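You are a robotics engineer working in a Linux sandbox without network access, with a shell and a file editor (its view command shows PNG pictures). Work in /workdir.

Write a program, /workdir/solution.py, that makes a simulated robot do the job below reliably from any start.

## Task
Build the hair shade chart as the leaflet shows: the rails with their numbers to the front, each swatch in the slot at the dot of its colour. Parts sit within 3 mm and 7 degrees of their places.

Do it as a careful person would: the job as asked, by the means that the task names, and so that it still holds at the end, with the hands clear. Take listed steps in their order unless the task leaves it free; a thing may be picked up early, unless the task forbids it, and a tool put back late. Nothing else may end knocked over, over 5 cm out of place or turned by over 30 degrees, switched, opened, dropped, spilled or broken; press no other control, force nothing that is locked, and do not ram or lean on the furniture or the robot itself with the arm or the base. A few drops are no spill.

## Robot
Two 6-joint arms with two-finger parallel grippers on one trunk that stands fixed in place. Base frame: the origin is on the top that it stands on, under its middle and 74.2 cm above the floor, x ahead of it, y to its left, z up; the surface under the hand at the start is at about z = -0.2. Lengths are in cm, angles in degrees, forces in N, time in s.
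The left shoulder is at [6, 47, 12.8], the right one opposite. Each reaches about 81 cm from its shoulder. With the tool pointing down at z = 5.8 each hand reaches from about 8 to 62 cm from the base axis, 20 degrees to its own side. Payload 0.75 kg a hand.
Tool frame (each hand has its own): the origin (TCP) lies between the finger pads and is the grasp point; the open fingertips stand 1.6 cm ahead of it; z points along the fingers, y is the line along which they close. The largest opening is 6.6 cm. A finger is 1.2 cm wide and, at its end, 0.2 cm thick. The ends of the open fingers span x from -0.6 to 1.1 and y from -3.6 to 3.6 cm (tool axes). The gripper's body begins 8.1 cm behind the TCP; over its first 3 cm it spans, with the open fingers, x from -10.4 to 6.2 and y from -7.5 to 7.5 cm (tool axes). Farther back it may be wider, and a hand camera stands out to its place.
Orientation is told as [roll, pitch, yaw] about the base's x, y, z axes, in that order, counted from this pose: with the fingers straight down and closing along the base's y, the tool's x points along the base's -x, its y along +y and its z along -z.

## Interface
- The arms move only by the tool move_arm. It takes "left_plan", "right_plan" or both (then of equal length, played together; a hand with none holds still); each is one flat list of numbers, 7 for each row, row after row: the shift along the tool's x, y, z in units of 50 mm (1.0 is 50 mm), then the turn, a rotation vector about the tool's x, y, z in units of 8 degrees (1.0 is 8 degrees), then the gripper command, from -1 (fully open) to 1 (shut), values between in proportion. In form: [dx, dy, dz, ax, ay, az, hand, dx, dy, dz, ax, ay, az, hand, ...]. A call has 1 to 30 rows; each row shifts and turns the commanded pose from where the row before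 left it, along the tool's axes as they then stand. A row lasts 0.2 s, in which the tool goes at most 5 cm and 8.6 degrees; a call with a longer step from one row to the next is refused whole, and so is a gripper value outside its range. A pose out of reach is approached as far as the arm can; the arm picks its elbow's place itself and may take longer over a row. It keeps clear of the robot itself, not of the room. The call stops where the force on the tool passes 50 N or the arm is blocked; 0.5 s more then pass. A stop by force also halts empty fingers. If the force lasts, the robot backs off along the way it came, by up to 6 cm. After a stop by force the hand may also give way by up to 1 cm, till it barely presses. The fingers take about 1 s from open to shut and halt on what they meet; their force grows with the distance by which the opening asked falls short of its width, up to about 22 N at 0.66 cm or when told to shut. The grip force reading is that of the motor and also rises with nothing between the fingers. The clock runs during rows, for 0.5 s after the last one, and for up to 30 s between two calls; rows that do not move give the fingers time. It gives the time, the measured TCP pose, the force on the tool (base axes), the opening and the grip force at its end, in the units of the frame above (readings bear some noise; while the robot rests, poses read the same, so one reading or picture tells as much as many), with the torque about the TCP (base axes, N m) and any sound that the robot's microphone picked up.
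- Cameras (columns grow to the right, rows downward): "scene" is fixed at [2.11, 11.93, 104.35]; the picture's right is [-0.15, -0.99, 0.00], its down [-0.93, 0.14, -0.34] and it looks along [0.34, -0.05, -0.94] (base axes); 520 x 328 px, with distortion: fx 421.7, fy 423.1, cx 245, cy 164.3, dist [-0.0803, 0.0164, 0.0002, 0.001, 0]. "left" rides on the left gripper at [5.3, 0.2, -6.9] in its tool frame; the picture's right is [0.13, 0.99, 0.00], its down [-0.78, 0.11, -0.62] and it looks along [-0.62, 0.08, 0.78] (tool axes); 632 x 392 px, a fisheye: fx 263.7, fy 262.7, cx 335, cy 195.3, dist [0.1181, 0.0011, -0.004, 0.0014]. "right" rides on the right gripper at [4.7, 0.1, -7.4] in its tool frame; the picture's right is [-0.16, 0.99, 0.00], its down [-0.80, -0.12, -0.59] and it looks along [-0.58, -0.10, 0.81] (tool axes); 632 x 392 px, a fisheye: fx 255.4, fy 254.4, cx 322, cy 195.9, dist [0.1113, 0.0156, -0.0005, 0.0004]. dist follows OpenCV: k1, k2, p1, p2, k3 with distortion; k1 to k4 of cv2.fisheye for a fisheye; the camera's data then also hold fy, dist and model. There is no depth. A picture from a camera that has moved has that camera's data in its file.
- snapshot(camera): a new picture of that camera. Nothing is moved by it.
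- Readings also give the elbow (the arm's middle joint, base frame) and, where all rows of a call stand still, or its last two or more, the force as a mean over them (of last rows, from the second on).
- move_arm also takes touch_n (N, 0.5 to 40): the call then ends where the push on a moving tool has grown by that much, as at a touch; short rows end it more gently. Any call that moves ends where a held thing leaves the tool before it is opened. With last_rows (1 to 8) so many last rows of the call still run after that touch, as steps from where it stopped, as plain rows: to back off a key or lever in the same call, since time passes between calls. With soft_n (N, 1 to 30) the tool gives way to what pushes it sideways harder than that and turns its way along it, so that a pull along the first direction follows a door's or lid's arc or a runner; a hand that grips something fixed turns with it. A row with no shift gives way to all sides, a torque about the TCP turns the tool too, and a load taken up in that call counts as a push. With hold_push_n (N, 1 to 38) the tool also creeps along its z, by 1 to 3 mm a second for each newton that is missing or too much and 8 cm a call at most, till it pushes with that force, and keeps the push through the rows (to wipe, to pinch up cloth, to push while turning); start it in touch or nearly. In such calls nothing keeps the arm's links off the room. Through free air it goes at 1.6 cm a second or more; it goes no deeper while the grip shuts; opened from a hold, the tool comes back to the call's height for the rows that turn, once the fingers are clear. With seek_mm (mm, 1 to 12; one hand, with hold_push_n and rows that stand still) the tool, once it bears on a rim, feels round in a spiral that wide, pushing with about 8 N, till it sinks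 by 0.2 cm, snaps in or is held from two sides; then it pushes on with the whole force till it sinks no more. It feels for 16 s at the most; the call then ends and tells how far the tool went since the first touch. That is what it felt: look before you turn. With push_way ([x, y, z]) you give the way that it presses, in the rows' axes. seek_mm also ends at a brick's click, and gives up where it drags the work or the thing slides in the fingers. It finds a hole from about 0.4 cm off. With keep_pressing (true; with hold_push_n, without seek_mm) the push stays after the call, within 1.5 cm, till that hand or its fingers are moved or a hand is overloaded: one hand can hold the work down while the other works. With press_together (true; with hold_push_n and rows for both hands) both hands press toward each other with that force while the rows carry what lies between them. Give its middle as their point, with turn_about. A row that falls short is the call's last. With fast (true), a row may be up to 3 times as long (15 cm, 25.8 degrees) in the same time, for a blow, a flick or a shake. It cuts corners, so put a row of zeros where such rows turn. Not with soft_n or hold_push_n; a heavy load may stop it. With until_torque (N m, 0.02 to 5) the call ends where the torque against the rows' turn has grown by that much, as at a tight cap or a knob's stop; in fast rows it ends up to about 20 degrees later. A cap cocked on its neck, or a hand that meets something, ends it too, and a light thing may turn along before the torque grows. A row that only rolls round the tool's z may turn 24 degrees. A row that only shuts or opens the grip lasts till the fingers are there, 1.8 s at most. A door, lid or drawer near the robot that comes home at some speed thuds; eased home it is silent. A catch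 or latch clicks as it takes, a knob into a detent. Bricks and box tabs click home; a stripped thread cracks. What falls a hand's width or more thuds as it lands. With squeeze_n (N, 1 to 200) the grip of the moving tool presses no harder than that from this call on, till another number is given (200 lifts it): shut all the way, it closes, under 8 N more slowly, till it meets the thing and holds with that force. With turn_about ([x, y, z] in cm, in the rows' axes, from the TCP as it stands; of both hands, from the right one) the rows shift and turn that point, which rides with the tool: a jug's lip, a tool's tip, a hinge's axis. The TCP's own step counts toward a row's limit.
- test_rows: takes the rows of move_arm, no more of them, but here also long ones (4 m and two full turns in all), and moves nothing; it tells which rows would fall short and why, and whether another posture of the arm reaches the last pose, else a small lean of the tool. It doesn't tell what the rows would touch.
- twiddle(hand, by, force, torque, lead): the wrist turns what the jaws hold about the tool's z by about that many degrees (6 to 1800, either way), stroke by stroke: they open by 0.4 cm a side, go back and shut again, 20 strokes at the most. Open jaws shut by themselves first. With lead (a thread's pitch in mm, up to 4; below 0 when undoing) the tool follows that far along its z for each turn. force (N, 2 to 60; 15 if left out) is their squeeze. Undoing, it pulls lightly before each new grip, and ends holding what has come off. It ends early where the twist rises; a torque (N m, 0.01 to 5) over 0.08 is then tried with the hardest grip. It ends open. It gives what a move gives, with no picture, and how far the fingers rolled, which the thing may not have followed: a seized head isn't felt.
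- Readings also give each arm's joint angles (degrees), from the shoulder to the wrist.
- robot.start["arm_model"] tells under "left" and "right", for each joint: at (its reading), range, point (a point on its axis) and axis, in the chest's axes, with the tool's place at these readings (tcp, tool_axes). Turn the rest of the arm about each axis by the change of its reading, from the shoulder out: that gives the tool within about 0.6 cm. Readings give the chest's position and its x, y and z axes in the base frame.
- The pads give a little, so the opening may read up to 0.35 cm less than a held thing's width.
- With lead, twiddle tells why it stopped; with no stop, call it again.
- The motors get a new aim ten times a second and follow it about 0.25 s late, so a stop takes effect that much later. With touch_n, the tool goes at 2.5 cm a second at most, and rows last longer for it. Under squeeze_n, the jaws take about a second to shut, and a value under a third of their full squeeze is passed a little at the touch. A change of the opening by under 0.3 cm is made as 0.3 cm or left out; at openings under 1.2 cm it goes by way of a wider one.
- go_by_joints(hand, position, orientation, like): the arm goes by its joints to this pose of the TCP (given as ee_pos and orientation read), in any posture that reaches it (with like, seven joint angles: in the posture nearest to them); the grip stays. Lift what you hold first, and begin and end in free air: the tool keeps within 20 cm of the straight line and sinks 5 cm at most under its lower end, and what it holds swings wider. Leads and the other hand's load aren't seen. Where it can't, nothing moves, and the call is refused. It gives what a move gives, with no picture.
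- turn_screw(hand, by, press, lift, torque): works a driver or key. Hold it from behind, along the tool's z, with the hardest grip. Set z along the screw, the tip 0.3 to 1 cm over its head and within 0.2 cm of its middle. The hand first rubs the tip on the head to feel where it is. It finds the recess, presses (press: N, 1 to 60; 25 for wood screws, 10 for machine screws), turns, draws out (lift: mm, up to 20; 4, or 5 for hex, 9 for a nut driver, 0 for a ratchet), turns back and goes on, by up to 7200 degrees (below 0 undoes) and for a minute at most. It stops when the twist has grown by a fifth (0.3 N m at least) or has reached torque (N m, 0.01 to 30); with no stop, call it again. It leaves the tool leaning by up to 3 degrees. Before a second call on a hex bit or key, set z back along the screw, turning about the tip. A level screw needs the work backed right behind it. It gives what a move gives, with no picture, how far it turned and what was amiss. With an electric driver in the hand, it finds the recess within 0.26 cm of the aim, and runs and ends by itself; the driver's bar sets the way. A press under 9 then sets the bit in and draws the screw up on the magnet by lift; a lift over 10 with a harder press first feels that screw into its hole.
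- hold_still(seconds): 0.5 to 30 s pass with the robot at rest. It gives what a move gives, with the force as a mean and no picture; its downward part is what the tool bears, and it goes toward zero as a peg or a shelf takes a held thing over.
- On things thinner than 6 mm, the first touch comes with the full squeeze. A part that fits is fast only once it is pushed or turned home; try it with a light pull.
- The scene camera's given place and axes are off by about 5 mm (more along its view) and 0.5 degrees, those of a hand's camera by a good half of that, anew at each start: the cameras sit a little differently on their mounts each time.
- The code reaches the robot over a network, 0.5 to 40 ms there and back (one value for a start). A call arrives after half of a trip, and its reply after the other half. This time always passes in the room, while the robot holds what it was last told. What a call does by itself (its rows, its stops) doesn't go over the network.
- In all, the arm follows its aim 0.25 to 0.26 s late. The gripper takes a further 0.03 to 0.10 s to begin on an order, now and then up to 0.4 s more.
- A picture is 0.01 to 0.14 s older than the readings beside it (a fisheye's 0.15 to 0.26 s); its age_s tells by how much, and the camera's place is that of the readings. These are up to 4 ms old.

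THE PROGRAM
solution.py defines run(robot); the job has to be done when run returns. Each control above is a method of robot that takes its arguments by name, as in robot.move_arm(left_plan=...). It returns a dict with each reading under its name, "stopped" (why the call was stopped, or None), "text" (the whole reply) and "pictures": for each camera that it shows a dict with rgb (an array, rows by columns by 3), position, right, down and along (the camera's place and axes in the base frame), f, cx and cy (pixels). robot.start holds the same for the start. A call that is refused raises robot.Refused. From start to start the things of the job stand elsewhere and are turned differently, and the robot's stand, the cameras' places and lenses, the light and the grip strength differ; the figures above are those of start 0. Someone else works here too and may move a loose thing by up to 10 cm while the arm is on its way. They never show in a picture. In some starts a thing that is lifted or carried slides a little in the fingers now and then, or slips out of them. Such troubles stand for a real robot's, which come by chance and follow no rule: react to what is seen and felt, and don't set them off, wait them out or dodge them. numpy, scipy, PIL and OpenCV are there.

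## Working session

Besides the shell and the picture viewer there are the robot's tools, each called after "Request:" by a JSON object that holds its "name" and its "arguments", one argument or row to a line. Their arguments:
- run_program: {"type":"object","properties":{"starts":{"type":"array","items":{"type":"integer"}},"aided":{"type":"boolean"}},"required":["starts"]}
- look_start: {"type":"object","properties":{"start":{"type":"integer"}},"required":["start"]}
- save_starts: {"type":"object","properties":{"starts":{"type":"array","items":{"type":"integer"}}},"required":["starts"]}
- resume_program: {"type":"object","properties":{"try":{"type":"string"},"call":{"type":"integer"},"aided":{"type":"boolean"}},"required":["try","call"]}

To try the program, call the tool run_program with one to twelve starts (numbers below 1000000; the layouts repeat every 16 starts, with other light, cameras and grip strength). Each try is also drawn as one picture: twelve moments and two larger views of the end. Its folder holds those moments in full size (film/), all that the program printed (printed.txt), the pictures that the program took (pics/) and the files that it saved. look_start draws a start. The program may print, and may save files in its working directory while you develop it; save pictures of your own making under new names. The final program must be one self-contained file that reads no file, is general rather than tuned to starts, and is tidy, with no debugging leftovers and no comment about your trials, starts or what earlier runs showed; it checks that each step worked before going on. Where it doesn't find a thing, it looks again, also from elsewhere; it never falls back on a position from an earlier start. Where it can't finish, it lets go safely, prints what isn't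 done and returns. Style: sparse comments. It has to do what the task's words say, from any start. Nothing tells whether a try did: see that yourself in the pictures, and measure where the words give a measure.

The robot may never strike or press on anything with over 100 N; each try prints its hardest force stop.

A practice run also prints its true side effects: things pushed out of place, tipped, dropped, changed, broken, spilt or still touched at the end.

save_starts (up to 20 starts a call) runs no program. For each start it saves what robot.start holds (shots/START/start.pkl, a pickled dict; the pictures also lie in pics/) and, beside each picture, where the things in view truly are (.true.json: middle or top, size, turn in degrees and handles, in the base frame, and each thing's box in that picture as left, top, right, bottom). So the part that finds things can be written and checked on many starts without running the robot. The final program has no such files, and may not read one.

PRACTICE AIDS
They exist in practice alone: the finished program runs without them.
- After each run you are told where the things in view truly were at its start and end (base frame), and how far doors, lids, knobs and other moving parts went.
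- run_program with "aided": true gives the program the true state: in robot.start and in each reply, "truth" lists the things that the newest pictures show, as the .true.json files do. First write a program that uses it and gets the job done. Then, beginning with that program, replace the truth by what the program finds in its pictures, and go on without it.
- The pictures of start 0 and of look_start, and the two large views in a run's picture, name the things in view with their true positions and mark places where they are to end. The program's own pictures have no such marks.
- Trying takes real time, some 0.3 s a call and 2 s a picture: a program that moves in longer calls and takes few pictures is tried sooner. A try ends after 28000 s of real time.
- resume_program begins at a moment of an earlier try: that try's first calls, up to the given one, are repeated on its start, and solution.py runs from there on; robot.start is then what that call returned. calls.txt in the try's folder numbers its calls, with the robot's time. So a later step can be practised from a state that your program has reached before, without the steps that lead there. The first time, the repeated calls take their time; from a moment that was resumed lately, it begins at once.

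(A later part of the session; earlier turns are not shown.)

```bash
cd /workdir && cat src/60_find.py src/80_job.py dev/debug.py dev/x1.py dev/mk.sh
```

```text
# ---------------------------------------------------------------- finding the things

# Colour of each shade's dot and of its tuft, by rail from the front to the back.
SHADES = {
    'natural': {'black': ((51, 44, 44), (13, 13, 14)), 'brown': ((112, 70, 50), (48, 28, 19)),
                'gold': ((197, 143, 70), (93, 60, 20)), 'beige': ((220, 188, 149), (131, 107, 77)),
                'white': ((235, 222, 211), (139, 134, 128))},
    'warm': {'red': ((188, 49, 55), (89, 13, 16)), 'orange': ((232, 117, 55), (124, 43, 12)),
             'yellow': ((241, 209, 78), (134, 106, 16)), 'pink': ((238, 143, 181), (145, 68, 97)),
             'cream': ((238, 222, 187), (134, 120, 89))},
    'cool': {'purple': ((134, 69, 168), (48, 18, 75)), 'blue': ((65, 101, 191), (16, 28, 87)),
             'teal': ((53, 176, 177), (10, 79, 83)), 'green': ((88, 168, 78), (23, 75, 21)),
             'grey': ((176, 171, 173), (74, 75, 79))}}
DOT_COLOURS, TUFT_COLOURS = np.array([c for rail in SHADES.values() for c in rail.values()]).transpose(1, 0, 2)


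def viewpoint(x, y, z, yaw=0, pitch=0):
    return shift((x, y, z)) @ turn(EZ, yaw) @ turn(EY, pitch) @ DOWN


def find_stand(world, arm):
    """Sets the chart frame on the large dark patch that the stand's edges fit."""
    view, state = arm.snapshot(), world.state
    bright = np.clip(cv2.blur(view.rgb.mean(2), (3, 3)) / np.percentile(view.rgb, 75), 0.2, 0.55)
    free = open_pixels(view, [(finger_shape(arm.gap, 1.03), inv(arm.mount))])
    inside = [(x, y, z) for x, z in ((-6, 1.3), (-3.5, 1.3), (0, 3.3), (4, 5.3), (8, 6.8)) for y in range(-11, 12, 2)]
    around = [(-9.5, y, 0) for y in range(-12, 13, 2)] + [(x, y, 0) for x in range(-7, 4, 2) for y in (-14.3, 14.3)]
    places = flat_poses(np.arange(20, 48, 0.8), np.arange(-18, 22, 0.8), np.arange(-24, 25, 3))
    merit = 0
    for points, sign in ((inside, -1), (around, 1)):
        T = inv(view.read) @ places
        at = view.pixel(view.project(np.einsum('nij,kj->nki', T[:, :3, :3], np.array(points) * 0.97) + T[:, None, :3, 3]))
        merit += sign * np.where(free[at], bright[at], 0.375).mean(1)
    before, trials = (state.x.copy(), state.P.copy()), []
    for place in distinct(places, merit, 2.0, 4):
        world.origin, state.x, state.P = inv(shift(0.4 * EZ) @ place), before[0].copy(), before[1].copy()
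        world.fuse(view, arm)
        trials.append((world.stand.match, world.origin, state.x, state.P))
    match, world.origin, state.x, state.P = max(trials, key=lambda trial: trial[0])
    if match < 0.5:
        state.x, state.P = before
    return match >= 0.5


def flat_poses(xs, ys, yaws, lying=np.eye(4)):
    poses = np.array([turn(EZ, yaw) @ lying for yaw in yaws])[None].repeat(len(xs) * len(ys), 0)
    poses[:, :, :2, 3] += np.array(list(product(xs, ys)))[:, None]
    return poses.reshape(-1, 4, 4)


def distinct(poses, merit, apart, count):
    """The best poses, no two of them alike."""
    poses, kept = poses[np.argsort(-merit)[:200 * count]], []
    while len(poses) and len(kept) < count:
        kept.append(poses[0])
        change = poses - poses[0]
        poses = poses[(np.linalg.norm(change[:, :3, 3], axis=1) > apart) | (np.abs(change[:, :3, :3]).max((1, 2)) > 1.2)]
    return np.array(kept)


def open_pixels(view, screens):
    """The picture without what stands close before the lens, given in the camera's frame."""
    free = view.free.copy()
    for shape, T in screens:
        for frame in shape.frames:
            cv2.fillConvexPoly(free, cv2.convexHull(view.project(apply(T, frame)).astype(np.int32)), 0)
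    return free > 0


def likeness(shape, poses, views, tolerance, share=1.0):
    """How well the pictures' edges fit the shape at each pose, to within so many cm."""
    rows = shape.rows[RANDOM.random(len(shape.rows)) < share]
    good, total = np.zeros((2, len(poses)))
    for view, part in product(views, np.array_split(np.arange(len(poses)), len(poses) // 3000 + 1)):
        if view.beside_fingers is None:
            view.beside_fingers = open_pixels(view, [(s, inv(view.camera) @ T) for s, T in view.screens[:1]])
        T = inv(view.camera) @ poses[part]
        i, k = np.nonzero(facing(rows, -np.einsum('nij,ni->nj', T[:, :3, :3], T[:, :3, 3])))
        P = np.einsum('nij,nj->ni', T[i, :3, :3], rows[k, :3]) + T[i, :3, 3]
        uv = view.project(P)
        ok = view.beside_fingers[view.pixel(uv)]
        i, k, P, uv = i[ok], k[ok], P[ok], uv[ok]
        tangent, inward = (view.project(P + 0.1 * np.einsum('nij,nj->ni', T[i, :3, :3], rows[k, c:c + 3])) - uv
                           for c in (3, 6))
        d = view.chamfer(uv, across(tangent, inward), rows[k, 15])
        d /= np.maximum(1.8, tolerance * view.focal[0] / np.linalg.norm(P, axis=1))
        weight = np.minimum(np.linalg.norm(tangent, axis=1) * 2.5, 1)
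        good[part] += np.bincount(i, weight / (1 + d ** 2), len(part))
        total[part] += np.bincount(i, weight, len(part))
    return good / (total + 15 * share)


def improve(shape, poses, views, sigma, rounds=6, tries=14):
    """Lets each pose climb to the best fit near it; the moves are about the shape's middle."""
    middle, n = shape.frames[0].mean(0), len(poses)
    for size in 0.7 ** np.arange(rounds):
        moves = RANDOM.normal(size=(n * tries, 6)) * sigma * size
        moves[::tries] = 0
        trials = poses.repeat(tries, 0)
        turned = Rotation.from_rotvec(moves[:, 3:]).as_matrix() @ trials[:, :3, :3]
        trials[:, :3, 3] += moves[:, :3] + (trials[:, :3, :3] - turned) @ middle
        trials[:, :3, :3] = turned
        merit = likeness(shape, trials, views, sigma[0] * size).reshape(n, tries)
        poses = trials[np.arange(n) * tries + merit.argmax(1)]
    return poses, merit.max(1)


def fit(shape, T, views, screens, sigma):
    """Refines a pose in pictures whose cameras are known; also tells which part of its edges was found."""
    first, edges = T, [e for view in views for e in visible_edges(view, [(shape, T)], screens) if e]
    for reach in (4, 3, 2, 2):
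        here = shift(T[:3, 3])
        A, moved = adjoint(here), to_twist(inv(here) @ T @ inv(first) @ here)
        for e in edges:
            e.project(T).measure(reach)
        H = sum((A.T @ e.information @ A for e in edges), np.diag(sigma ** -2.0))
        T = here @ from_twist(np.linalg.solve(H, sum(A.T @ e.pull for e in edges) - moved / sigma ** 2)) @ inv(here) @ T
    return T, sum(e.found for e in edges) / (sum(e.expected for e in edges) + 8)


def depth_in(shape, points):
    """How deep each point lies in the shape; below zero, about how far outside."""
    return -np.min([(points @ planes[:, :3].T + planes[:, 3]).max(-1) for planes in shape.solids], 0)


def overlap(a, A, b, B):
    inner = np.vstack([0.7 * frame + 0.3 * frame.mean(0) for frame in a.frames])
    return depth_in(b, apply(inv(B) @ A, inner)).max() > 0


def scan(shape, poses, views, screens, step, yaw_step, count):
    """Poses of the shape that the pictures bear out, with their match, the best first and none overlapping."""
    poses = distinct(poses, likeness(shape, poses, views, 0.6 * step, 0.35), 1.5 * step, 12 + 8 * count)
    poses = distinct(*improve(shape, poses, views, spread(0.5 * step, 0, 0, 0.5 * yaw_step)), 2 * step, 6 + 2 * count)
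    found = []
    for T, match in sorted((fit(shape, T, views, screens, 3 * RESTING) for T in poses), key=lambda f: -f[1]):
        if not any(overlap(shape, T, shape, other) for other, _ in found):
            found.append((T, match))
    return found


def colour_costs(known, seen):
    """How unlike each known colour is to each seen one, whatever the exposure and the colour cast."""
    def features(colours):
        logs = np.log(colours / colours.mean(0) + 0.15)
        return logs - 0.8 * logs.mean(1, keepdims=True)
    return ((features(known)[:, None] - features(np.array(seen))) ** 2).sum(2)


def colour_of(T, points, normals, views, screens):
    samples = []
    for view in views:
        shown = (unit(apply(inv(T), view.camera[:3, 3]) - points) * normals).sum(1) > 0.35
        samples.extend(colours_at(view, apply(T, points[shown]), screens))
    return np.median(samples, 0) if samples else np.full(3, 100.0)


def find_sign(world, views):
    poses = flat_poses(np.arange(0, 24), np.arange(18, 40), np.arange(-24, 25, 4))
    T, match = scan(SIGN, np.vstack([poses, poses @ turn(EZ, 180)]), views, world.placed(), 1, 4, 1)[0]
    if match > 0.6:
        world.sign.put(T, RESTING)
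    return match > 0.6


def find_rails(world, views):
    """Finds the rails, tells them apart by their dots and gives each swatch the slot at its dot."""
    poses = flat_poses(np.arange(-18, 14), np.arange(20, 39), np.arange(-24, 25, 4))
    found = scan(RAIL, np.vstack([poses, poses @ turn(EZ, 180)]), views, world.placed(), 1, 4, 3)
    found = [T for T, match in found[:3] if match > 0.6]
    if len(found) < 3:
        return False
    patch = np.array([(DOT_X + x, y, RAIL_HEIGHT) for x, y in product((-0.15, 0.15), repeat=2)])
    dots = [colour_of(T, patch + slot * EY, EZ, views, world.placed()) for T in found for slot in SLOTS]
    costs = colour_costs(DOT_COLOURS, dots).reshape(3, 5, 3, 5).transpose(0, 2, 1, 3)
    for i, j in zip(*linear_sum_assignment([[c[linear_sum_assignment(c)].sum() for c in row] for row in costs])):
        world.rails[i].put(found[j], RESTING)
        for swatch, slot in zip(world.rows[i], linear_sum_assignment(costs[i, j])[1]):
            swatch.seat = SLOTS[slot] - SLOT_DEPTH * EZ
    return True


def find_swatches(world, views):
    poses = flat_poses(np.arange(-15, 17, 0.6), np.arange(-46, -13, 0.6), (0,))
    found = [T for T, match in scan(SWATCH, poses, views, world.placed(), 0.6, 30, 15)[:15] if match > 0.5]
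    if len(found) < 15:
        return False
    surface = [v.reshape(-1, 3) for v in tuft_surface(np.arange(24)[:, None] * np.pi / 12, np.linspace(4.2, 6.6, 5))]
    tufts = [colour_of(T, *surface, views, [(SWATCH, other) for other in found]) for T in found]
    for swatch, j in zip(world.swatches, linear_sum_assignment(colour_costs(TUFT_COLOURS, tufts))[1]):
        swatch.put(found[j], RESTING)
    return True


def tour(world, arm, stops):
    views = []
    for stop in stops:
        arm.go(viewpoint(*stop))
        views.append(world.look(arm))
    return views


def survey(world):
    """Finds everything and, on the way, the errors of both arms."""
    left, right = world.arms
    right.jump((24, -30, 26), (0, 0, 0))
    for x, y in ((27, 7), (22, 14), (24, 1), (32, 12)):
        left.jump((x, y, 25), (0, 0, 0))
        if find_stand(world, left):
            break
    else:
        raise Setback('the stand was not found')
    for arm, finders, stops in (
            (left, (find_sign, find_rails), [(-6, 12, 22, -30), (-2, 14, 21, -80), (0, 31, 21, -90), (-8, 32, 20, -40),
                                             (-12, 29, 19), (-3, 24, 21, 10)]),
            (right, (find_swatches,), [(-8, -18, 23, 20), (-2, -16, 19, 80), (0, -32, 20, 85), (-9, -36, 18, 30),
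                                       (-12, -28, 18), (-4, -23, 19, -15), (2, -30, 19)])):
        views = tour(world, arm, stops)
        arm.sight_fingers(views)
        views = views[2:]
        more = [(x, y * arm.side, 18, -yaw * arm.side) for x, y, yaw in
                ((3, 34, 50), (-9, 22, -20), (-14, 33, 15), (5, 23, 10), (-5, 38, 70), (-5, 29, 0))]
        for finder in finders:
            while not finder(world, views):
                if not more:
                    raise Setback(f'not all the parts on the {arm.name} were found')
                views += tour(world, arm, [more.pop(), more.pop()])


# ---------------------------------------------------------------- the job

NUDGED = spread(0.15, 0.02, 1.5, 3)
SETTLED = np.array([0.03, 0.02, 0.03, 0.7 * DEG, 1.5 * DEG, 0.7 * DEG])


def park(arm):
    arm.go(viewpoint(-6, 33 * arm.side, 20, -70 * arm.side))


def raised(arm, hand, height):
    return shift(max(0, height - apply(hand, TIP)[2]) * EZ) @ hand


def steer(arm, point, goal, step=2.5, free=True):
    """Brings a point that rides with the hand to a goal; point is a function that tells where it is."""
    start = point()
    n = int(np.linalg.norm(goal - start) / step) + 1
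    for i in range(n):
        arm.glide(point(), start + (goal - start) * (i + 1) / n - point(), free)


def take(world, plan, thing):
    arm, hold, kind = plan.arm, plan.hold, KINDS[thing.shape]
    T, low, high, _ = plan.source
    flip = inv(thing.pose()) @ T
    top = np.vstack(thing.shape.frames)[:, 2].max() - hold.point[2]
    arm.set_gap(5)
    arm.go(raised(arm, hold.hand(arm, high), 15))
    world.look(arm)
    log('pre', thing.match, thing.seen, to_twist(inv(T) @ thing.pose() @ flip)[:3])
    arm.set_gap(hold.width + hold.spare)
    arm.go(hold.hand(arm, shift((top + 1.5) * EZ) @ thing.pose() @ flip))
    world.look(arm)
    log('pre', thing.match, thing.seen, to_twist(inv(T) @ thing.pose() @ flip)[:3], 'gap', arm.gap)
    if thing.match < 0.5:
        raise Setback('it has been moved')
    for height in (top + 0.4, 0.6 * min(top, 1.5), 0):
        goal = apply(thing.pose() @ flip, hold.point) + height * EZ
        steer(arm, lambda: arm.tips()[:3, 3], goal)
        log('down', arm.tips()[:3, 3] - goal, arm.force)
    log('rel', rel(arm, hold, thing.pose() @ flip))
    arm.open(0)
    thing.loosen(NUDGED, thing.pose())
    world.look(arm)
    thing.pass_to(arm)
    log('shut', arm.gap * world.scale(), thing.match, rel(arm, hold, thing.pose() @ flip))
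    steer(arm, lambda: thing.pose()[:3, 3], thing.pose()[:3, 3] + kind.rise * EZ, 4)
    thing.loosen(SETTLED, arm.tips())
    world.look(arm)
    log('lift', arm.gap * world.scale(), thing.match, rel(arm, hold, thing.pose() @ flip))
    bring(thing, high @ inv(flip))
    return flip


def rel(arm, hold, T):
    """The thing at its grip point against where the hold would have it."""
    x = to_twist(inv(arm.hand() @ inv(hold.hand(arm, np.eye(4))) @ shift(hold.point)) @ T @ shift(hold.point))
    return np.r_[x[:3], x[3:] / DEG]


def bring(thing, T, speed=2.5):
    thing.holder.go(T @ inv(thing.local()), speed)


def miss(thing, lead):
    """Where a lead point is, counted from the mouth that it has to pass."""
    return apply(thing.pose(), lead) - apply(thing.home(), lead + KINDS[thing.shape].rim * EZ)


def move_lead(thing, lead, to, free=True):
    thing.holder.glide(apply(thing.pose(), lead), to - miss(thing, lead), free)
    log('  lead', np.array(to, float), '->', *[miss(thing, l) for l in KINDS[thing.shape].leads], thing.holder.force)


PECKS = [(0, 0), (0, 0), (0, 0.07), (0, -0.07), (0.06, 0), (-0.06, 0), (0, 0.14), (0, -0.14)]


def enter(world, thing, lead, look):
    """Brings a lead point down through its mouth, lifting and aiming anew whenever it lands on the rim."""
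    arm = thing.holder
    for aside in PECKS:
        for _ in range(8):
            off = miss(thing, lead)
            if off[2] < 0.4 and np.abs(off[:2] - aside).max() < 0.03:
                break
            move_lead(thing, lead, (*aside, 0.08 + 0.55 * off[2] if off[2] > 0.16 else 0.6))
        move_lead(thing, lead, (*aside, -0.42), False)
        if miss(thing, lead)[2] < -0.22:
            return
        log('BLOCKED')
        move_lead(thing, lead, (*miss(thing, lead)[:2], 0.7))
        thing.loosen(SETTLED, arm.tips())
        look(arm, 'peck')
    raise Setback('it does not go in')


def place(world, plan, thing, flip):
    arm, hold, kind = plan.arm, plan.hold, KINDS[thing.shape]
    T, low, high = (P @ inv(flip) for P in plan.target[:3])
    other = world.other(arm)

    def look(a, tag):
        world.look(a)
        log(tag, a.name, arm.gap * world.scale(), thing.match, rel(arm, hold, thing.pose() @ flip))

    if thing.shape is RAIL:
        for R in (thing.pose()[:3, :3], high[:3, :3]):
            bring(thing, pose(R, (-2, 27, kind.height)))
    bring(thing, high)
    thing.loosen(SETTLED, arm.tips())
    look(arm, 'high')
    bring(thing, low)
    if thing.shape is not SWATCH:
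        for stop in ((T[0, 3] - 9, -19, 11, 50, -20), (T[0, 3] - 2, -22, 11, 80, -25)):
            other.go(viewpoint(*stop))
            look(other, 'observe')
    elif WATCH:
        other.go(viewpoint(T[0, 3] - 16, T[1, 3] + 13, 12, -35, -25))
        keep = world.state.x.copy(), world.state.P.copy(), [t.rest for t in world.things]
        thing.loosen(spread(0.1, 0.1, 1, 1), arm.tips())
        look(other, 'check')
        world.state.x, world.state.P = keep[:2]
        for t, t.rest in zip(world.things, keep[2]): pass
    first, last = kind.leads[0], kind.leads[-1]
    for _ in range(4):
        move_lead(thing, first, (0, 0, 1.0))
        amiss = to_twist(inv(low) @ thing.pose())[3:]
        log('amiss', amiss / DEG)
        if (np.abs(amiss) / DEG < ((1.5, 1.5, 1.2) if thing.shape is SWATCH else (0.5, 1.5, 0.25))).all():
            break
        hand = inv(arm.hand()) @ thing.pose()
        arm.send([arm.aim @ shift(arm.chain.wrist) @ from_twist(np.r_[0, 0, 0, hand[:3, :3] @ -amiss]) @ shift(-arm.chain.wrist)])
    thing.loosen(SETTLED / 2, arm.tips())
    look(arm, 'low')
    enter(world, thing, first, look)
    if len(kind.leads) > 1:
        middle, push = 0 * first, 0
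        for _ in range(14):
            off = miss(thing, last)
            if off[2] < -0.25:
                break
            aligned = abs(off[0]) < 0.04
            push = np.clip(push - 1.0 * off[0] * (not aligned), -0.6, 0.6)
            sink = min(-0.4 - off[2], -0.3) if aligned else max(0, 0.2 - off[2])
            move_lead(thing, middle, (push, 0, miss(thing, middle)[2] + sink), False)
            if aligned and miss(thing, last)[2] > -0.25:
                thing.loosen(SETTLED, arm.tips())
                look(arm, 'second')
    move_lead(thing, 0 * first, (0, 0, min(0.45 - kind.rim, miss(thing, 0 * first)[2])), False)
    thing.loosen(SETTLED, arm.tips())
    look(arm, 'deep')
    arm.open(hold.width + hold.spare)
    thing.pass_to(None)
    thing.put(thing.home() @ inv(flip), spread(0.05, 0.3, 1.5, 1))
    steer(arm, lambda: arm.tips()[:3, 3], arm.tips()[:3, 3] + 2 * T[:3, 2])
    arm.go(hold.hand(arm, shift((high - low)[2, 3] * T[0, 2] * EX) @ high @ flip))
    arm.set_gap(5)
    arm.go(raised(arm, arm.hand(), 18))
    for a in (arm, other)[:1 + (thing.shape is not SWATCH or WATCH)]:
        world.look(a)
        log('placed', thing.match, to_twist(inv(thing.home()) @ thing.pose() @ flip) / [1, 1, 1, DEG, DEG, DEG], arm.friction)

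# ---- development only
import pickle, traceback, os
np.set_printoptions(precision=2,suppress=True,linewidth=200,floatmode='fixed',sign=' ')
TAPE=[]; LOOKS={}; LOGF=[None]; NLOOK=[0]; OUT=['.']; CLOCK=[0,0]
def log(*a):
    if LOGF[0] is None: LOGF[0]=open(OUT[0]+'/log.txt','w')
    print('[%d]'%CLOCK[1],*[('%.2f'%v if isinstance(v,(float,np.floating)) else v) for v in a],file=LOGF[0],flush=True)
class Rec:
    def __init__(s,r): s.r=r; s.start=r.start; s.Refused=r.Refused; TAPE.append(('start',{},s.pack(r.start)))
    def pack(s,r):
        d=dict(r); d['pictures']={k:{**v,'rgb':cv2.imencode('.png',v['rgb'])[1]} for k,v in (r.get('pictures') or {}).items()}; return d
    def __getattr__(s,n):
        def f(**k):
            CLOCK[1]+=1
            r=getattr(s.r,n)(**k); TAPE.append((n,k,s.pack(r))); CLOCK[0]=r.get('time_s',CLOCK[0])
            extra=[l for l in r['text'].split('\n') if not l.startswith(('time_s','left_','right_','chest','left joints allow','right joints allow'))]
            if n!='snapshot' and (r['stopped'] or extra): log('REPLY',n,r['stopped'],' | '.join(extra)[:400])
            return r
        return f
def draw(view, edges, sc=1.5, text=''):
    im=cv2.resize(np.clip(view.rgb,0,255).astype(np.uint8)[::-1,::-1,::-1],None,fx=sc,fy=sc,interpolation=cv2.INTER_CUBIC)
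    for e in edges:
        ok=getattr(e,'ok',np.ones(len(e.uv)))
        for u,n,o in zip((view.size-1-e.uv+.5)*sc-.5,e.normal,ok):
            t=n[::-1]*[1,-1]*1.5
            cv2.line(im,tuple(np.rint((u-t)*16).astype(int)),tuple(np.rint((u+t)*16).astype(int)),(0,255,0) if o>.3 else (0,0,255),1,cv2.LINE_AA,4)
    cv2.putText(im,text,(5,20),0,.6,(0,255,255),2)
    return im
_look=World.look
def _dlook(s,arm):
    t=time.process_time(); v=_look(s,arm); n=CLOCK[1]
    cv2.imwrite(OUT[0]+'/v%04d.jpg'%n,draw(v,v.edges.values(),1.5,'%d %s'%(n,arm.name)),[1,88])
    log('look',arm.name,'stand %.2f'%s.stand.match,*['%s %.2f/%d'%(t.name.split()[0],t.match,t.seen) for t in s.known() if t is not s.stand and (t.holder or (t.seen>12 and t.match<.5))])
    LOOKS[n]=dict(arm=arm.name,camera=v.camera,scale=s.scale(),hands={a.name:(a.hand(),a.gap,a.mount) for a in s.arms},things={t.name:(t.pose(),t.holder and t.holder.name,t.match,t.seen) for t in s.known()})
    return v
World.look=_dlook
def wrap(main):
    def run(robot):
        t=time.time()
        try: main(Rec(robot))
        except Exception: log(traceback.format_exc()); print(traceback.format_exc()[-600:])
        finally: pickle.dump(LOOKS,open('looks.pkl','wb')); pickle.dump(TAPE,open('tape.pkl','wb')); log('real %.0f cpu %.0f'%(time.time()-t,time.process_time()))
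    return run
def save(w,name):
    pickle.dump(dict(x=w.state.x,P=w.state.P,origin=w.origin,things=[(t.rest,t.seat,t.done,t.holder and t.holder.name) for t in w.things],
        arms=[{k:getattr(a,k) for k in ('q','aim','grip','trim','mount','gap')}|{'ch':a.chain.__dict__} for a in w.arms]),open(name,'wb'))
def load(w,name):
    d=pickle.load(open(name,'rb')); w.state.x,w.state.P,w.origin=d['x'],d['P'],d['origin']
    for t,(t.rest,t.seat,t.done,h) in zip(w.things,d['things']): t.holder=h and getattr(w,h)
    for a,v in zip(w.arms,d['arms']): a.chain.__dict__.update(v.pop('ch')); a.__dict__.update(v)
    return w
def pstr(p):
    if p.hold is None: return 'none'
    h=p.hold
    return '%s c%.1f %s w%.1f sp%.1f lean %d cam %d room %.2f %.2f roll %.0f dy %.0f'%(p.arm.name,p.cost,h.point,h.width,h.spare,h.lean,h.camera,p.source[3],p.target[3],-p.target[0][0,2]/DEG,(p.target[2]-p.target[0])[1,3])
WATCH=True
def main(robot):
    w=World(robot); survey(w); park(w.right)
    save(w,'w%d.pkl'%CLOCK[1])
    for t in [w.sign]+w.rails+[w.rows[2][2],w.rows[2][3],w.rows[1][2],w.rows[1][3],w.rows[0][2],w.rows[0][4]]:
        if t is w.rows[2][2]: park(w.left); park(w.right)
        p=plan_carry(w,w.right if t.shape is SWATCH else w.left,t,t.pose(),t.home()); log('=====',t.name,pstr(p))
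        place(w,p,t,take(w,p,t)); t.done=True; save(w,'w%d.pkl'%CLOCK[1])
run=wrap(main)
#!/bin/bash
cd /workdir; cat src/*.py dev/debug.py "$@" > solution.py; python3 -c "exec(open('solution.py').read())"
```

```bash
cd /workdir && sed -i "s/('q','aim','grip','trim','mount','gap')/('q','aim','grip','friction','way','joints','zero','mount','gap')/" dev/debug.py && bash dev/mk.sh dev/x1.py && cat dev/lib.py dev/v.py dev/tr.py dev/t5.py dev/t6.py
```

```text
import glob, pickle, json, sys
for _f in sorted(glob.glob('/workdir/src/*.py'))+['/workdir/dev/debug.py']:
    exec(compile(open(_f).read(), _f, 'exec'))
OUT[0]='/workdir/tmp/out'; os.makedirs(OUT[0],exist_ok=True); LOGF[0]=sys.stdout
time.sleep=lambda s:None
def unpack(r):
    d=dict(r); d['pictures']={k:{**v,'rgb':cv2.imdecode(v['rgb'],1)} for k,v in r['pictures'].items()}; return d
class Replay:
    class Refused(Exception): pass
    def __init__(s,run): s.tape=pickle.load(open(f'/workdir/runs/{run}/tape.pkl','rb')); s.start=unpack(s.tape[0][2]); s.i=0; s.last=s.start
    def __getattr__(s,n):
        def f(**k):
            while s.i+1<len(s.tape) and s.tape[s.i+1][0]!='snapshot': s.i+=1; s.last=s.tape[s.i][2]
            if n!='snapshot': return s.last
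            s.i+=1; CLOCK[1]=s.i; return unpack(s.tape[s.i][2])
        return f
def sheet(ims,nc=2,name='/workdir/tmp/v.png'):
    ims=list(ims)
    while len(ims)%nc: ims.append(ims[0]*0)
    cv2.imwrite(name,np.vstack([np.hstack(ims[i:i+nc]) for i in range(0,len(ims),nc)]))
import io
RUNS=['008_start0','008_start1','008_start2','008_start3','008_start8','009_start5','009_start7','009_start12','009_start15']
def truths(rep):
    d={}
    for n,k,r in rep.tape:
        t=r.get('truth')
        if t is None: continue
        yield n,t
def moves(run,name):
    """(call, kind, nrows, cmd joints, read joints, rotated?, force) for each move of an arm."""
    rep=Replay(run); ch=Chain(rep.start,name); aim=None; out=[]
    for i,(n,k,r) in enumerate(rep.tape):
        if n=='go_by_joints' and k['hand']==name: aim=read_pose(k['position'],k['orientation']); rows=np.ones((1,7))
        elif n=='move_arm' and name+'_plan' in k and aim is not None:
            rows=np.array(k[name+'_plan']).reshape(-1,7)
            for x in rows: aim=aim@from_twist(np.r_[x[:3]*5,x[3:6]*8*DEG])
        else: continue
        T=read_pose(r[name+'_ee_pos'],r[name+'_orientation'])
        if r['stopped']: aim=None; continue
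        out.append((i,len(rows),ch.inverse(aim)/DEG,ch.inverse(T)/DEG,bool(np.abs(rows[:,3:6]).max()>0),np.array(r[name+'_wrist_force'])))
    return out
import sys,cv2,numpy as np
d=sys.argv[1]; d=d if '/' in d else 'runs/'+d; mode=sys.argv[2]; nc=int(sys.argv[3])
ims=[cv2.imread('/workdir/%s/v%04d.jpg'%(d,int(i))) for i in sys.argv[4:]]
if mode=='c':
    for im in ims: im[150:175,270:400]=im[:25,:130]
    ims=[im[150:,270:690] for im in ims]
else: ims=[cv2.resize(im,None,fx=float(mode),fy=float(mode),interpolation=cv2.INTER_AREA) for im in ims]
while len(ims)%nc: ims.append(ims[0]*0)
cv2.imwrite('/workdir/tmp/v.png',np.vstack([np.hstack(ims[i:i+nc]) for i in range(0,len(ims),nc)]))
# last true pose of every thing that moved
import pickle,sys,numpy as np
t=pickle.load(open('/workdir/runs/%s/tape.pkl'%sys.argv[1],'rb'))
for i in map(int,sys.argv[2:]):
    print(i,[(x['name'][:4],x['centre'],x['yaw'],x['tilt']) for x in t[i][2].get('truth') or [] if x['foot_top_z'][0]>1.2 or x['tilt']])
exec(open('/workdir/dev/lib.py').read())
for run in RUNS:
    LOGF[0]=io.StringIO()
    rep=Replay(run); w=World(rep); survey(w)
    tr=[t for n,k,r in rep.tape for t in (r.get('truth') or [])]
    errs=[]
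    for t in w.things[1:]:
        h={SIGN:5.35,RAIL:.88,SWATCH:3.54}[t.shape]
        p=w.to_base(t.pose()@shift(h*EZ))[:3,3]
        e=min((np.array(x['centre'])-p for x in tr),key=np.linalg.norm)
        if np.linalg.norm(e)<1.5: errs.append(e)
    print(run,len(errs),np.mean(errs,0),np.std(errs,0),''.join(str(round(2-s.seat[1]/4.414)) for s in w.swatches))
    save(w,'/workdir/tmp/w_%s.pkl'%run)
exec(open('/workdir/dev/lib.py').read())
for run in sys.argv[1:]:
    w=load(World(Replay(run)),'/workdir/tmp/w_%s.pkl'%run)
    print(run,w.to_base(np.eye(4))[:3,3],yaw_of(w.to_base(np.eye(4))))
    for t in [w.sign]+w.rails+sum(w.rows[::-1],[]):
        t0=time.process_time()
        p=plan_carry(w,w.right if t.shape is SWATCH else w.left,t,t.pose(),t.home())
        print('%-8s'%t.name.split()[0],pstr(p),'%.1fs'%(time.process_time()-t0))
        t.put(t.home(),RESTING)
```

View /workdir/start0/pics/000_scene.png

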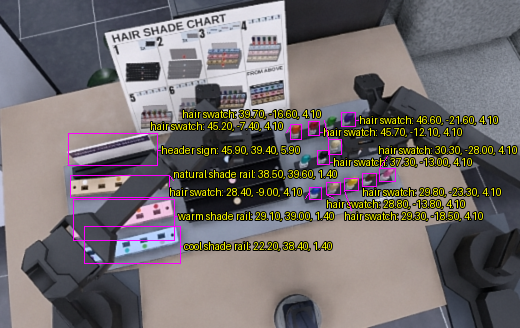

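Request:
{"name": "run_program", "arguments": {
  "starts": [1,3,5],
  "aided": true
}}

```text
start 1: the program ran to its end; ended at 817 s after 559 calls; force stops 0; side effects: none; picture: runs/014_start1/film.png
truly, at the start (base frame, cm): header sign middle [43.7, 38.6, 5.3], turned 96.0 degrees; natural shade rail middle [37.5, 38.1, 0.9], turned 106.0 degrees; hair swatch middle [37.5, -18.3, 3.5], turned 96.0 degrees; hair swatch middle [29.7, -23.7, 3.5], turned -84.0 degrees; hair swatch middle [40.5, -25.5, 3.5], turned -110.0 degrees; hair swatch middle [28.8, -14.4, 3.5], turned -84.0 degrees; hair swatch middle [45.2, -12.8, 3.5], turned 96.0 degrees; warm shade rail middle [30.4, 37.5, 0.9], turned 98.0 degrees; hair swatch middle [48.6, -25.6, 3.5], turned 89.0 degrees; hair swatch middle [37.9, -22.9, 3.5], turned -84.0 degrees; hair swatch middle [29.2, -19.0, 3.5], turned -84.0 degrees; hair swatch middle [30.1, -28.3, 3.5], turned -84.0 degrees; hair swatch middle [36.6, -9.0, 3.5], turned 96.0 degrees; cool shade rail middle [22.4, 36.6, 0.9], turned -84.0 degrees; hair swatch middle [46.1, -22.1, 3.5], turned -84.0 degrees; hair swatch middle [28.3, -9.8, 3.5], turned -84.0 degrees
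truly, at the end (base frame, cm): header sign middle [43.1, 10.3, 10.3], turned 96.0 degrees; natural shade rail middle [29.7, 9.0, 2.2], turned -84.0 degrees; hair swatch middle [29.7, -23.7, 3.5], turned -84.0 degrees; hair swatch middle [30.1, 9.0, 5.3], turned -84.0 degrees; hair swatch middle [30.9, 0.5, 5.3], turned 96.0 degrees; warm shade rail middle [34.5, 9.4, 4.2], turned -85.0 degrees; hair swatch middle [37.9, -22.9, 3.5], turned -84.0 degrees; hair swatch middle [34.9, 9.4, 7.2], turned -85.0 degrees; hair swatch middle [35.3, 5.1, 7.2], turned -84.0 degrees; hair swatch middle [36.6, -9.0, 3.5], turned 96.0 degrees; cool shade rail middle [39.3, 9.8, 6.1], turned -85.0 degrees; hair swatch middle [46.1, -22.1, 3.5], turned -84.0 degrees; hair swatch middle [28.3, -9.8, 3.5], turned -84.0 degrees; hair swatch middle [39.7, 9.9, 9.2], turned 95.0 degrees; hair swatch middle [40.1, 5.6, 9.2], turned 95.0 degrees; hair swatch middle [34.8, -12.2, 3.5], turned -81.0 degrees

start 3: the program ran to its end; ended at 814 s after 576 calls; force stops 0; side effects: swatch pink is still touched; picture: runs/014_start3/film.png
truly, at the start (base frame, cm): header sign middle [36.7, 26.9, 5.1], turned 102.0 degrees; natural shade rail middle [31.2, 24.8, 0.9], turned 93.0 degrees; hair swatch middle [37.3, -28.6, 3.4], turned 102.0 degrees; hair swatch middle [30.4, -34.7, 3.4], turned -78.0 degrees; hair swatch middle [35.3, -19.8, 3.4], turned 102.0 degrees; hair swatch middle [28.5, -25.9, 3.4], turned -78.0 degrees; hair swatch middle [39.2, -37.5, 3.4], turned 102.0 degrees; warm shade rail middle [22.9, 23.8, 0.9], turned 102.0 degrees; hair swatch middle [44.7, -36.0, 3.4], turned 108.0 degrees; hair swatch middle [44.1, -22.5, 3.4], turned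 -78.0 degrees; hair swatch middle [29.4, -30.3, 3.4], turned -78.0 degrees; hair swatch middle [31.4, -39.2, 3.4], turned -78.0 degrees; hair swatch middle [46.1, -31.3, 3.4], turned -79.0 degrees; cool shade rail middle [16.4, 22.4, 0.9], turned -78.0 degrees; hair swatch middle [36.3, -24.2, 3.4], turned 102.0 degrees; hair swatch middle [27.5, -21.5, 3.4], turned -78.0 degrees
truly, at the end (base frame, cm): header sign middle [39.4, -0.6, 10.0], turned 102.0 degrees; natural shade rail middle [26.6, -3.3, 2.2], turned -78.0 degrees; hair swatch middle [37.3, -28.6, 3.4], turned 102.0 degrees; hair swatch middle [30.4, -34.7, 3.4], turned -78.0 degrees; hair swatch middle [35.3, -19.7, 3.4], turned 102.0 degrees; hair swatch middle [28.5, -25.9, 3.4], turned -78.0 degrees; hair swatch middle [39.2, -37.4, 3.4], turned 102.0 degrees; warm shade rail middle [31.3, -2.2, 4.1], turned -78.0 degrees; hair swatch middle [44.7, -36.0, 3.4], turned 108.0 degrees; hair swatch middle [44.1, -22.5, 3.4], turned -78.0 degrees; hair swatch middle [31.6, -2.2, 7.0], turned -78.0 degrees; hair swatch middle [32.8, -5.8, 9.0], turned -79.0 degrees; hair swatch middle [46.1, -31.3, 3.4], turned -79.0 degrees; cool shade rail middle [35.8, -1.3, 5.9], turned -78.0 degrees; hair swatch middle [36.3, -24.2, 3.4], turned 102.0 degrees; hair swatch middle [27.5, -21.5, 3.4], turned -78.0 degrees
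Traceback (most recent call last):
  File "solution.py", line 1359, in run
    try: main(Rec(robot))
         ~~~~^^^^^^^^^^^^
  File "solution.py", line 1382, in main
    place(w,p,t,take(w,p,t)); t.done=True; save(w,'w%d.pkl'%CLOCK[1])
    ~~~~~^^^^^^^^^^^^^^^^^^^
  File "solution.py", line 1292, in place
    enter(world, thing, first, look)
    ~~~~~^^^^^^^^^^^^^^^^^^^^^^^^^^^
  File "solution.py", line 1251, in enter
    raise Setback('it does not go in')
<run_path>.Setback: it does not go in

start 5: the program ran to its end; ended at 611 s after 426 calls; force stops 0; side effects: swatch yellow is still touched; picture: runs/014_start5/film.png
truly, at the start (base frame, cm): header sign middle [49.8, 32.1, 5.6], turned 85.0 degrees; natural shade rail middle [41.8, 31.1, 1.1], turned -93.0 degrees; hair swatch middle [40.0, -33.9, 3.8], turned -95.0 degrees; hair swatch middle [23.7, -27.6, 3.8], turned -95.0 degrees; hair swatch middle [33.4, -14.2, 3.8], turned -93.0 degrees; hair swatch middle [24.6, -18.1, 3.8], turned -95.0 degrees; hair swatch middle [41.4, -19.7, 3.8], turned 85.0 degrees; warm shade rail middle [35.0, 33.5, 1.1], turned -95.0 degrees; hair swatch middle [40.9, -24.4, 3.8], turned -95.0 degrees; hair swatch middle [38.2, -27.2, 3.8], turned -103.0 degrees; hair swatch middle [24.1, -22.8, 3.8], turned -95.0 degrees; hair swatch middle [23.2, -32.3, 3.8], turned -95.0 degrees; hair swatch middle [32.1, -28.4, 3.8], turned -101.0 degrees; cool shade rail middle [28.1, 34.2, 1.1], turned -95.0 degrees; hair swatch middle [33.0, -18.9, 3.8], turned -95.0 degrees; hair swatch middle [25.0, -13.4, 3.8], turned -95.0 degrees
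truly, at the end (base frame, cm): header sign middle [43.7, 3.8, 10.8], turned 85.0 degrees; natural shade rail middle [30.0, 5.1, 2.5], turned -96.0 degrees; hair swatch middle [23.7, -27.6, 3.8], turned -95.0 degrees; hair swatch middle [33.4, -14.2, 3.8], turned -93.0 degrees; hair swatch middle [24.6, -18.1, 3.8], turned -95.0 degrees; hair swatch middle [41.4, -19.7, 3.8], turned 85.0 degrees; warm shade rail middle [34.9, 4.6, 4.5], turned -95.0 degrees; hair swatch middle [40.9, -24.4, 3.8], turned -95.0 degrees; hair swatch middle [38.2, -27.2, 3.8], turned -103.0 degrees; hair swatch middle [35.4, 4.6, 9.5], turned -90.0 degrees; hair swatch middle [23.2, -32.3, 3.8], turned -95.0 degrees; hair swatch middle [32.1, -28.4, 3.8], turned -101.0 degrees; cool shade rail middle [39.9, 4.2, 6.5], turned -95.0 degrees; hair swatch middle [33.0, -18.9, 3.8], turned -95.0 degrees; hair swatch middle [25.0, -13.4, 3.8], turned -95.0 degrees; hair swatch middle [40.3, 4.2, 9.6], turned -95.0 degrees
Traceback (most recent call last):
  File "solution.py", line 1359, in run
    try: main(Rec(robot))
         ~~~~^^^^^^^^^^^^
  File "solution.py", line 1382, in main
    place(w,p,t,take(w,p,t)); t.done=True; save(w,'w%d.pkl'%CLOCK[1])
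    ~~~~~^^^^^^^^^^^^^^^^^^^
  File "solution.py", line 1292, in place
    enter(world, thing, first, look)
    ~~~~~^^^^^^^^^^^^^^^^^^^^^^^^^^^
  File "solution.py", line 1251, in enter
    raise Setback('it does not go in')
<run_path>.Setback: it does not go in
```

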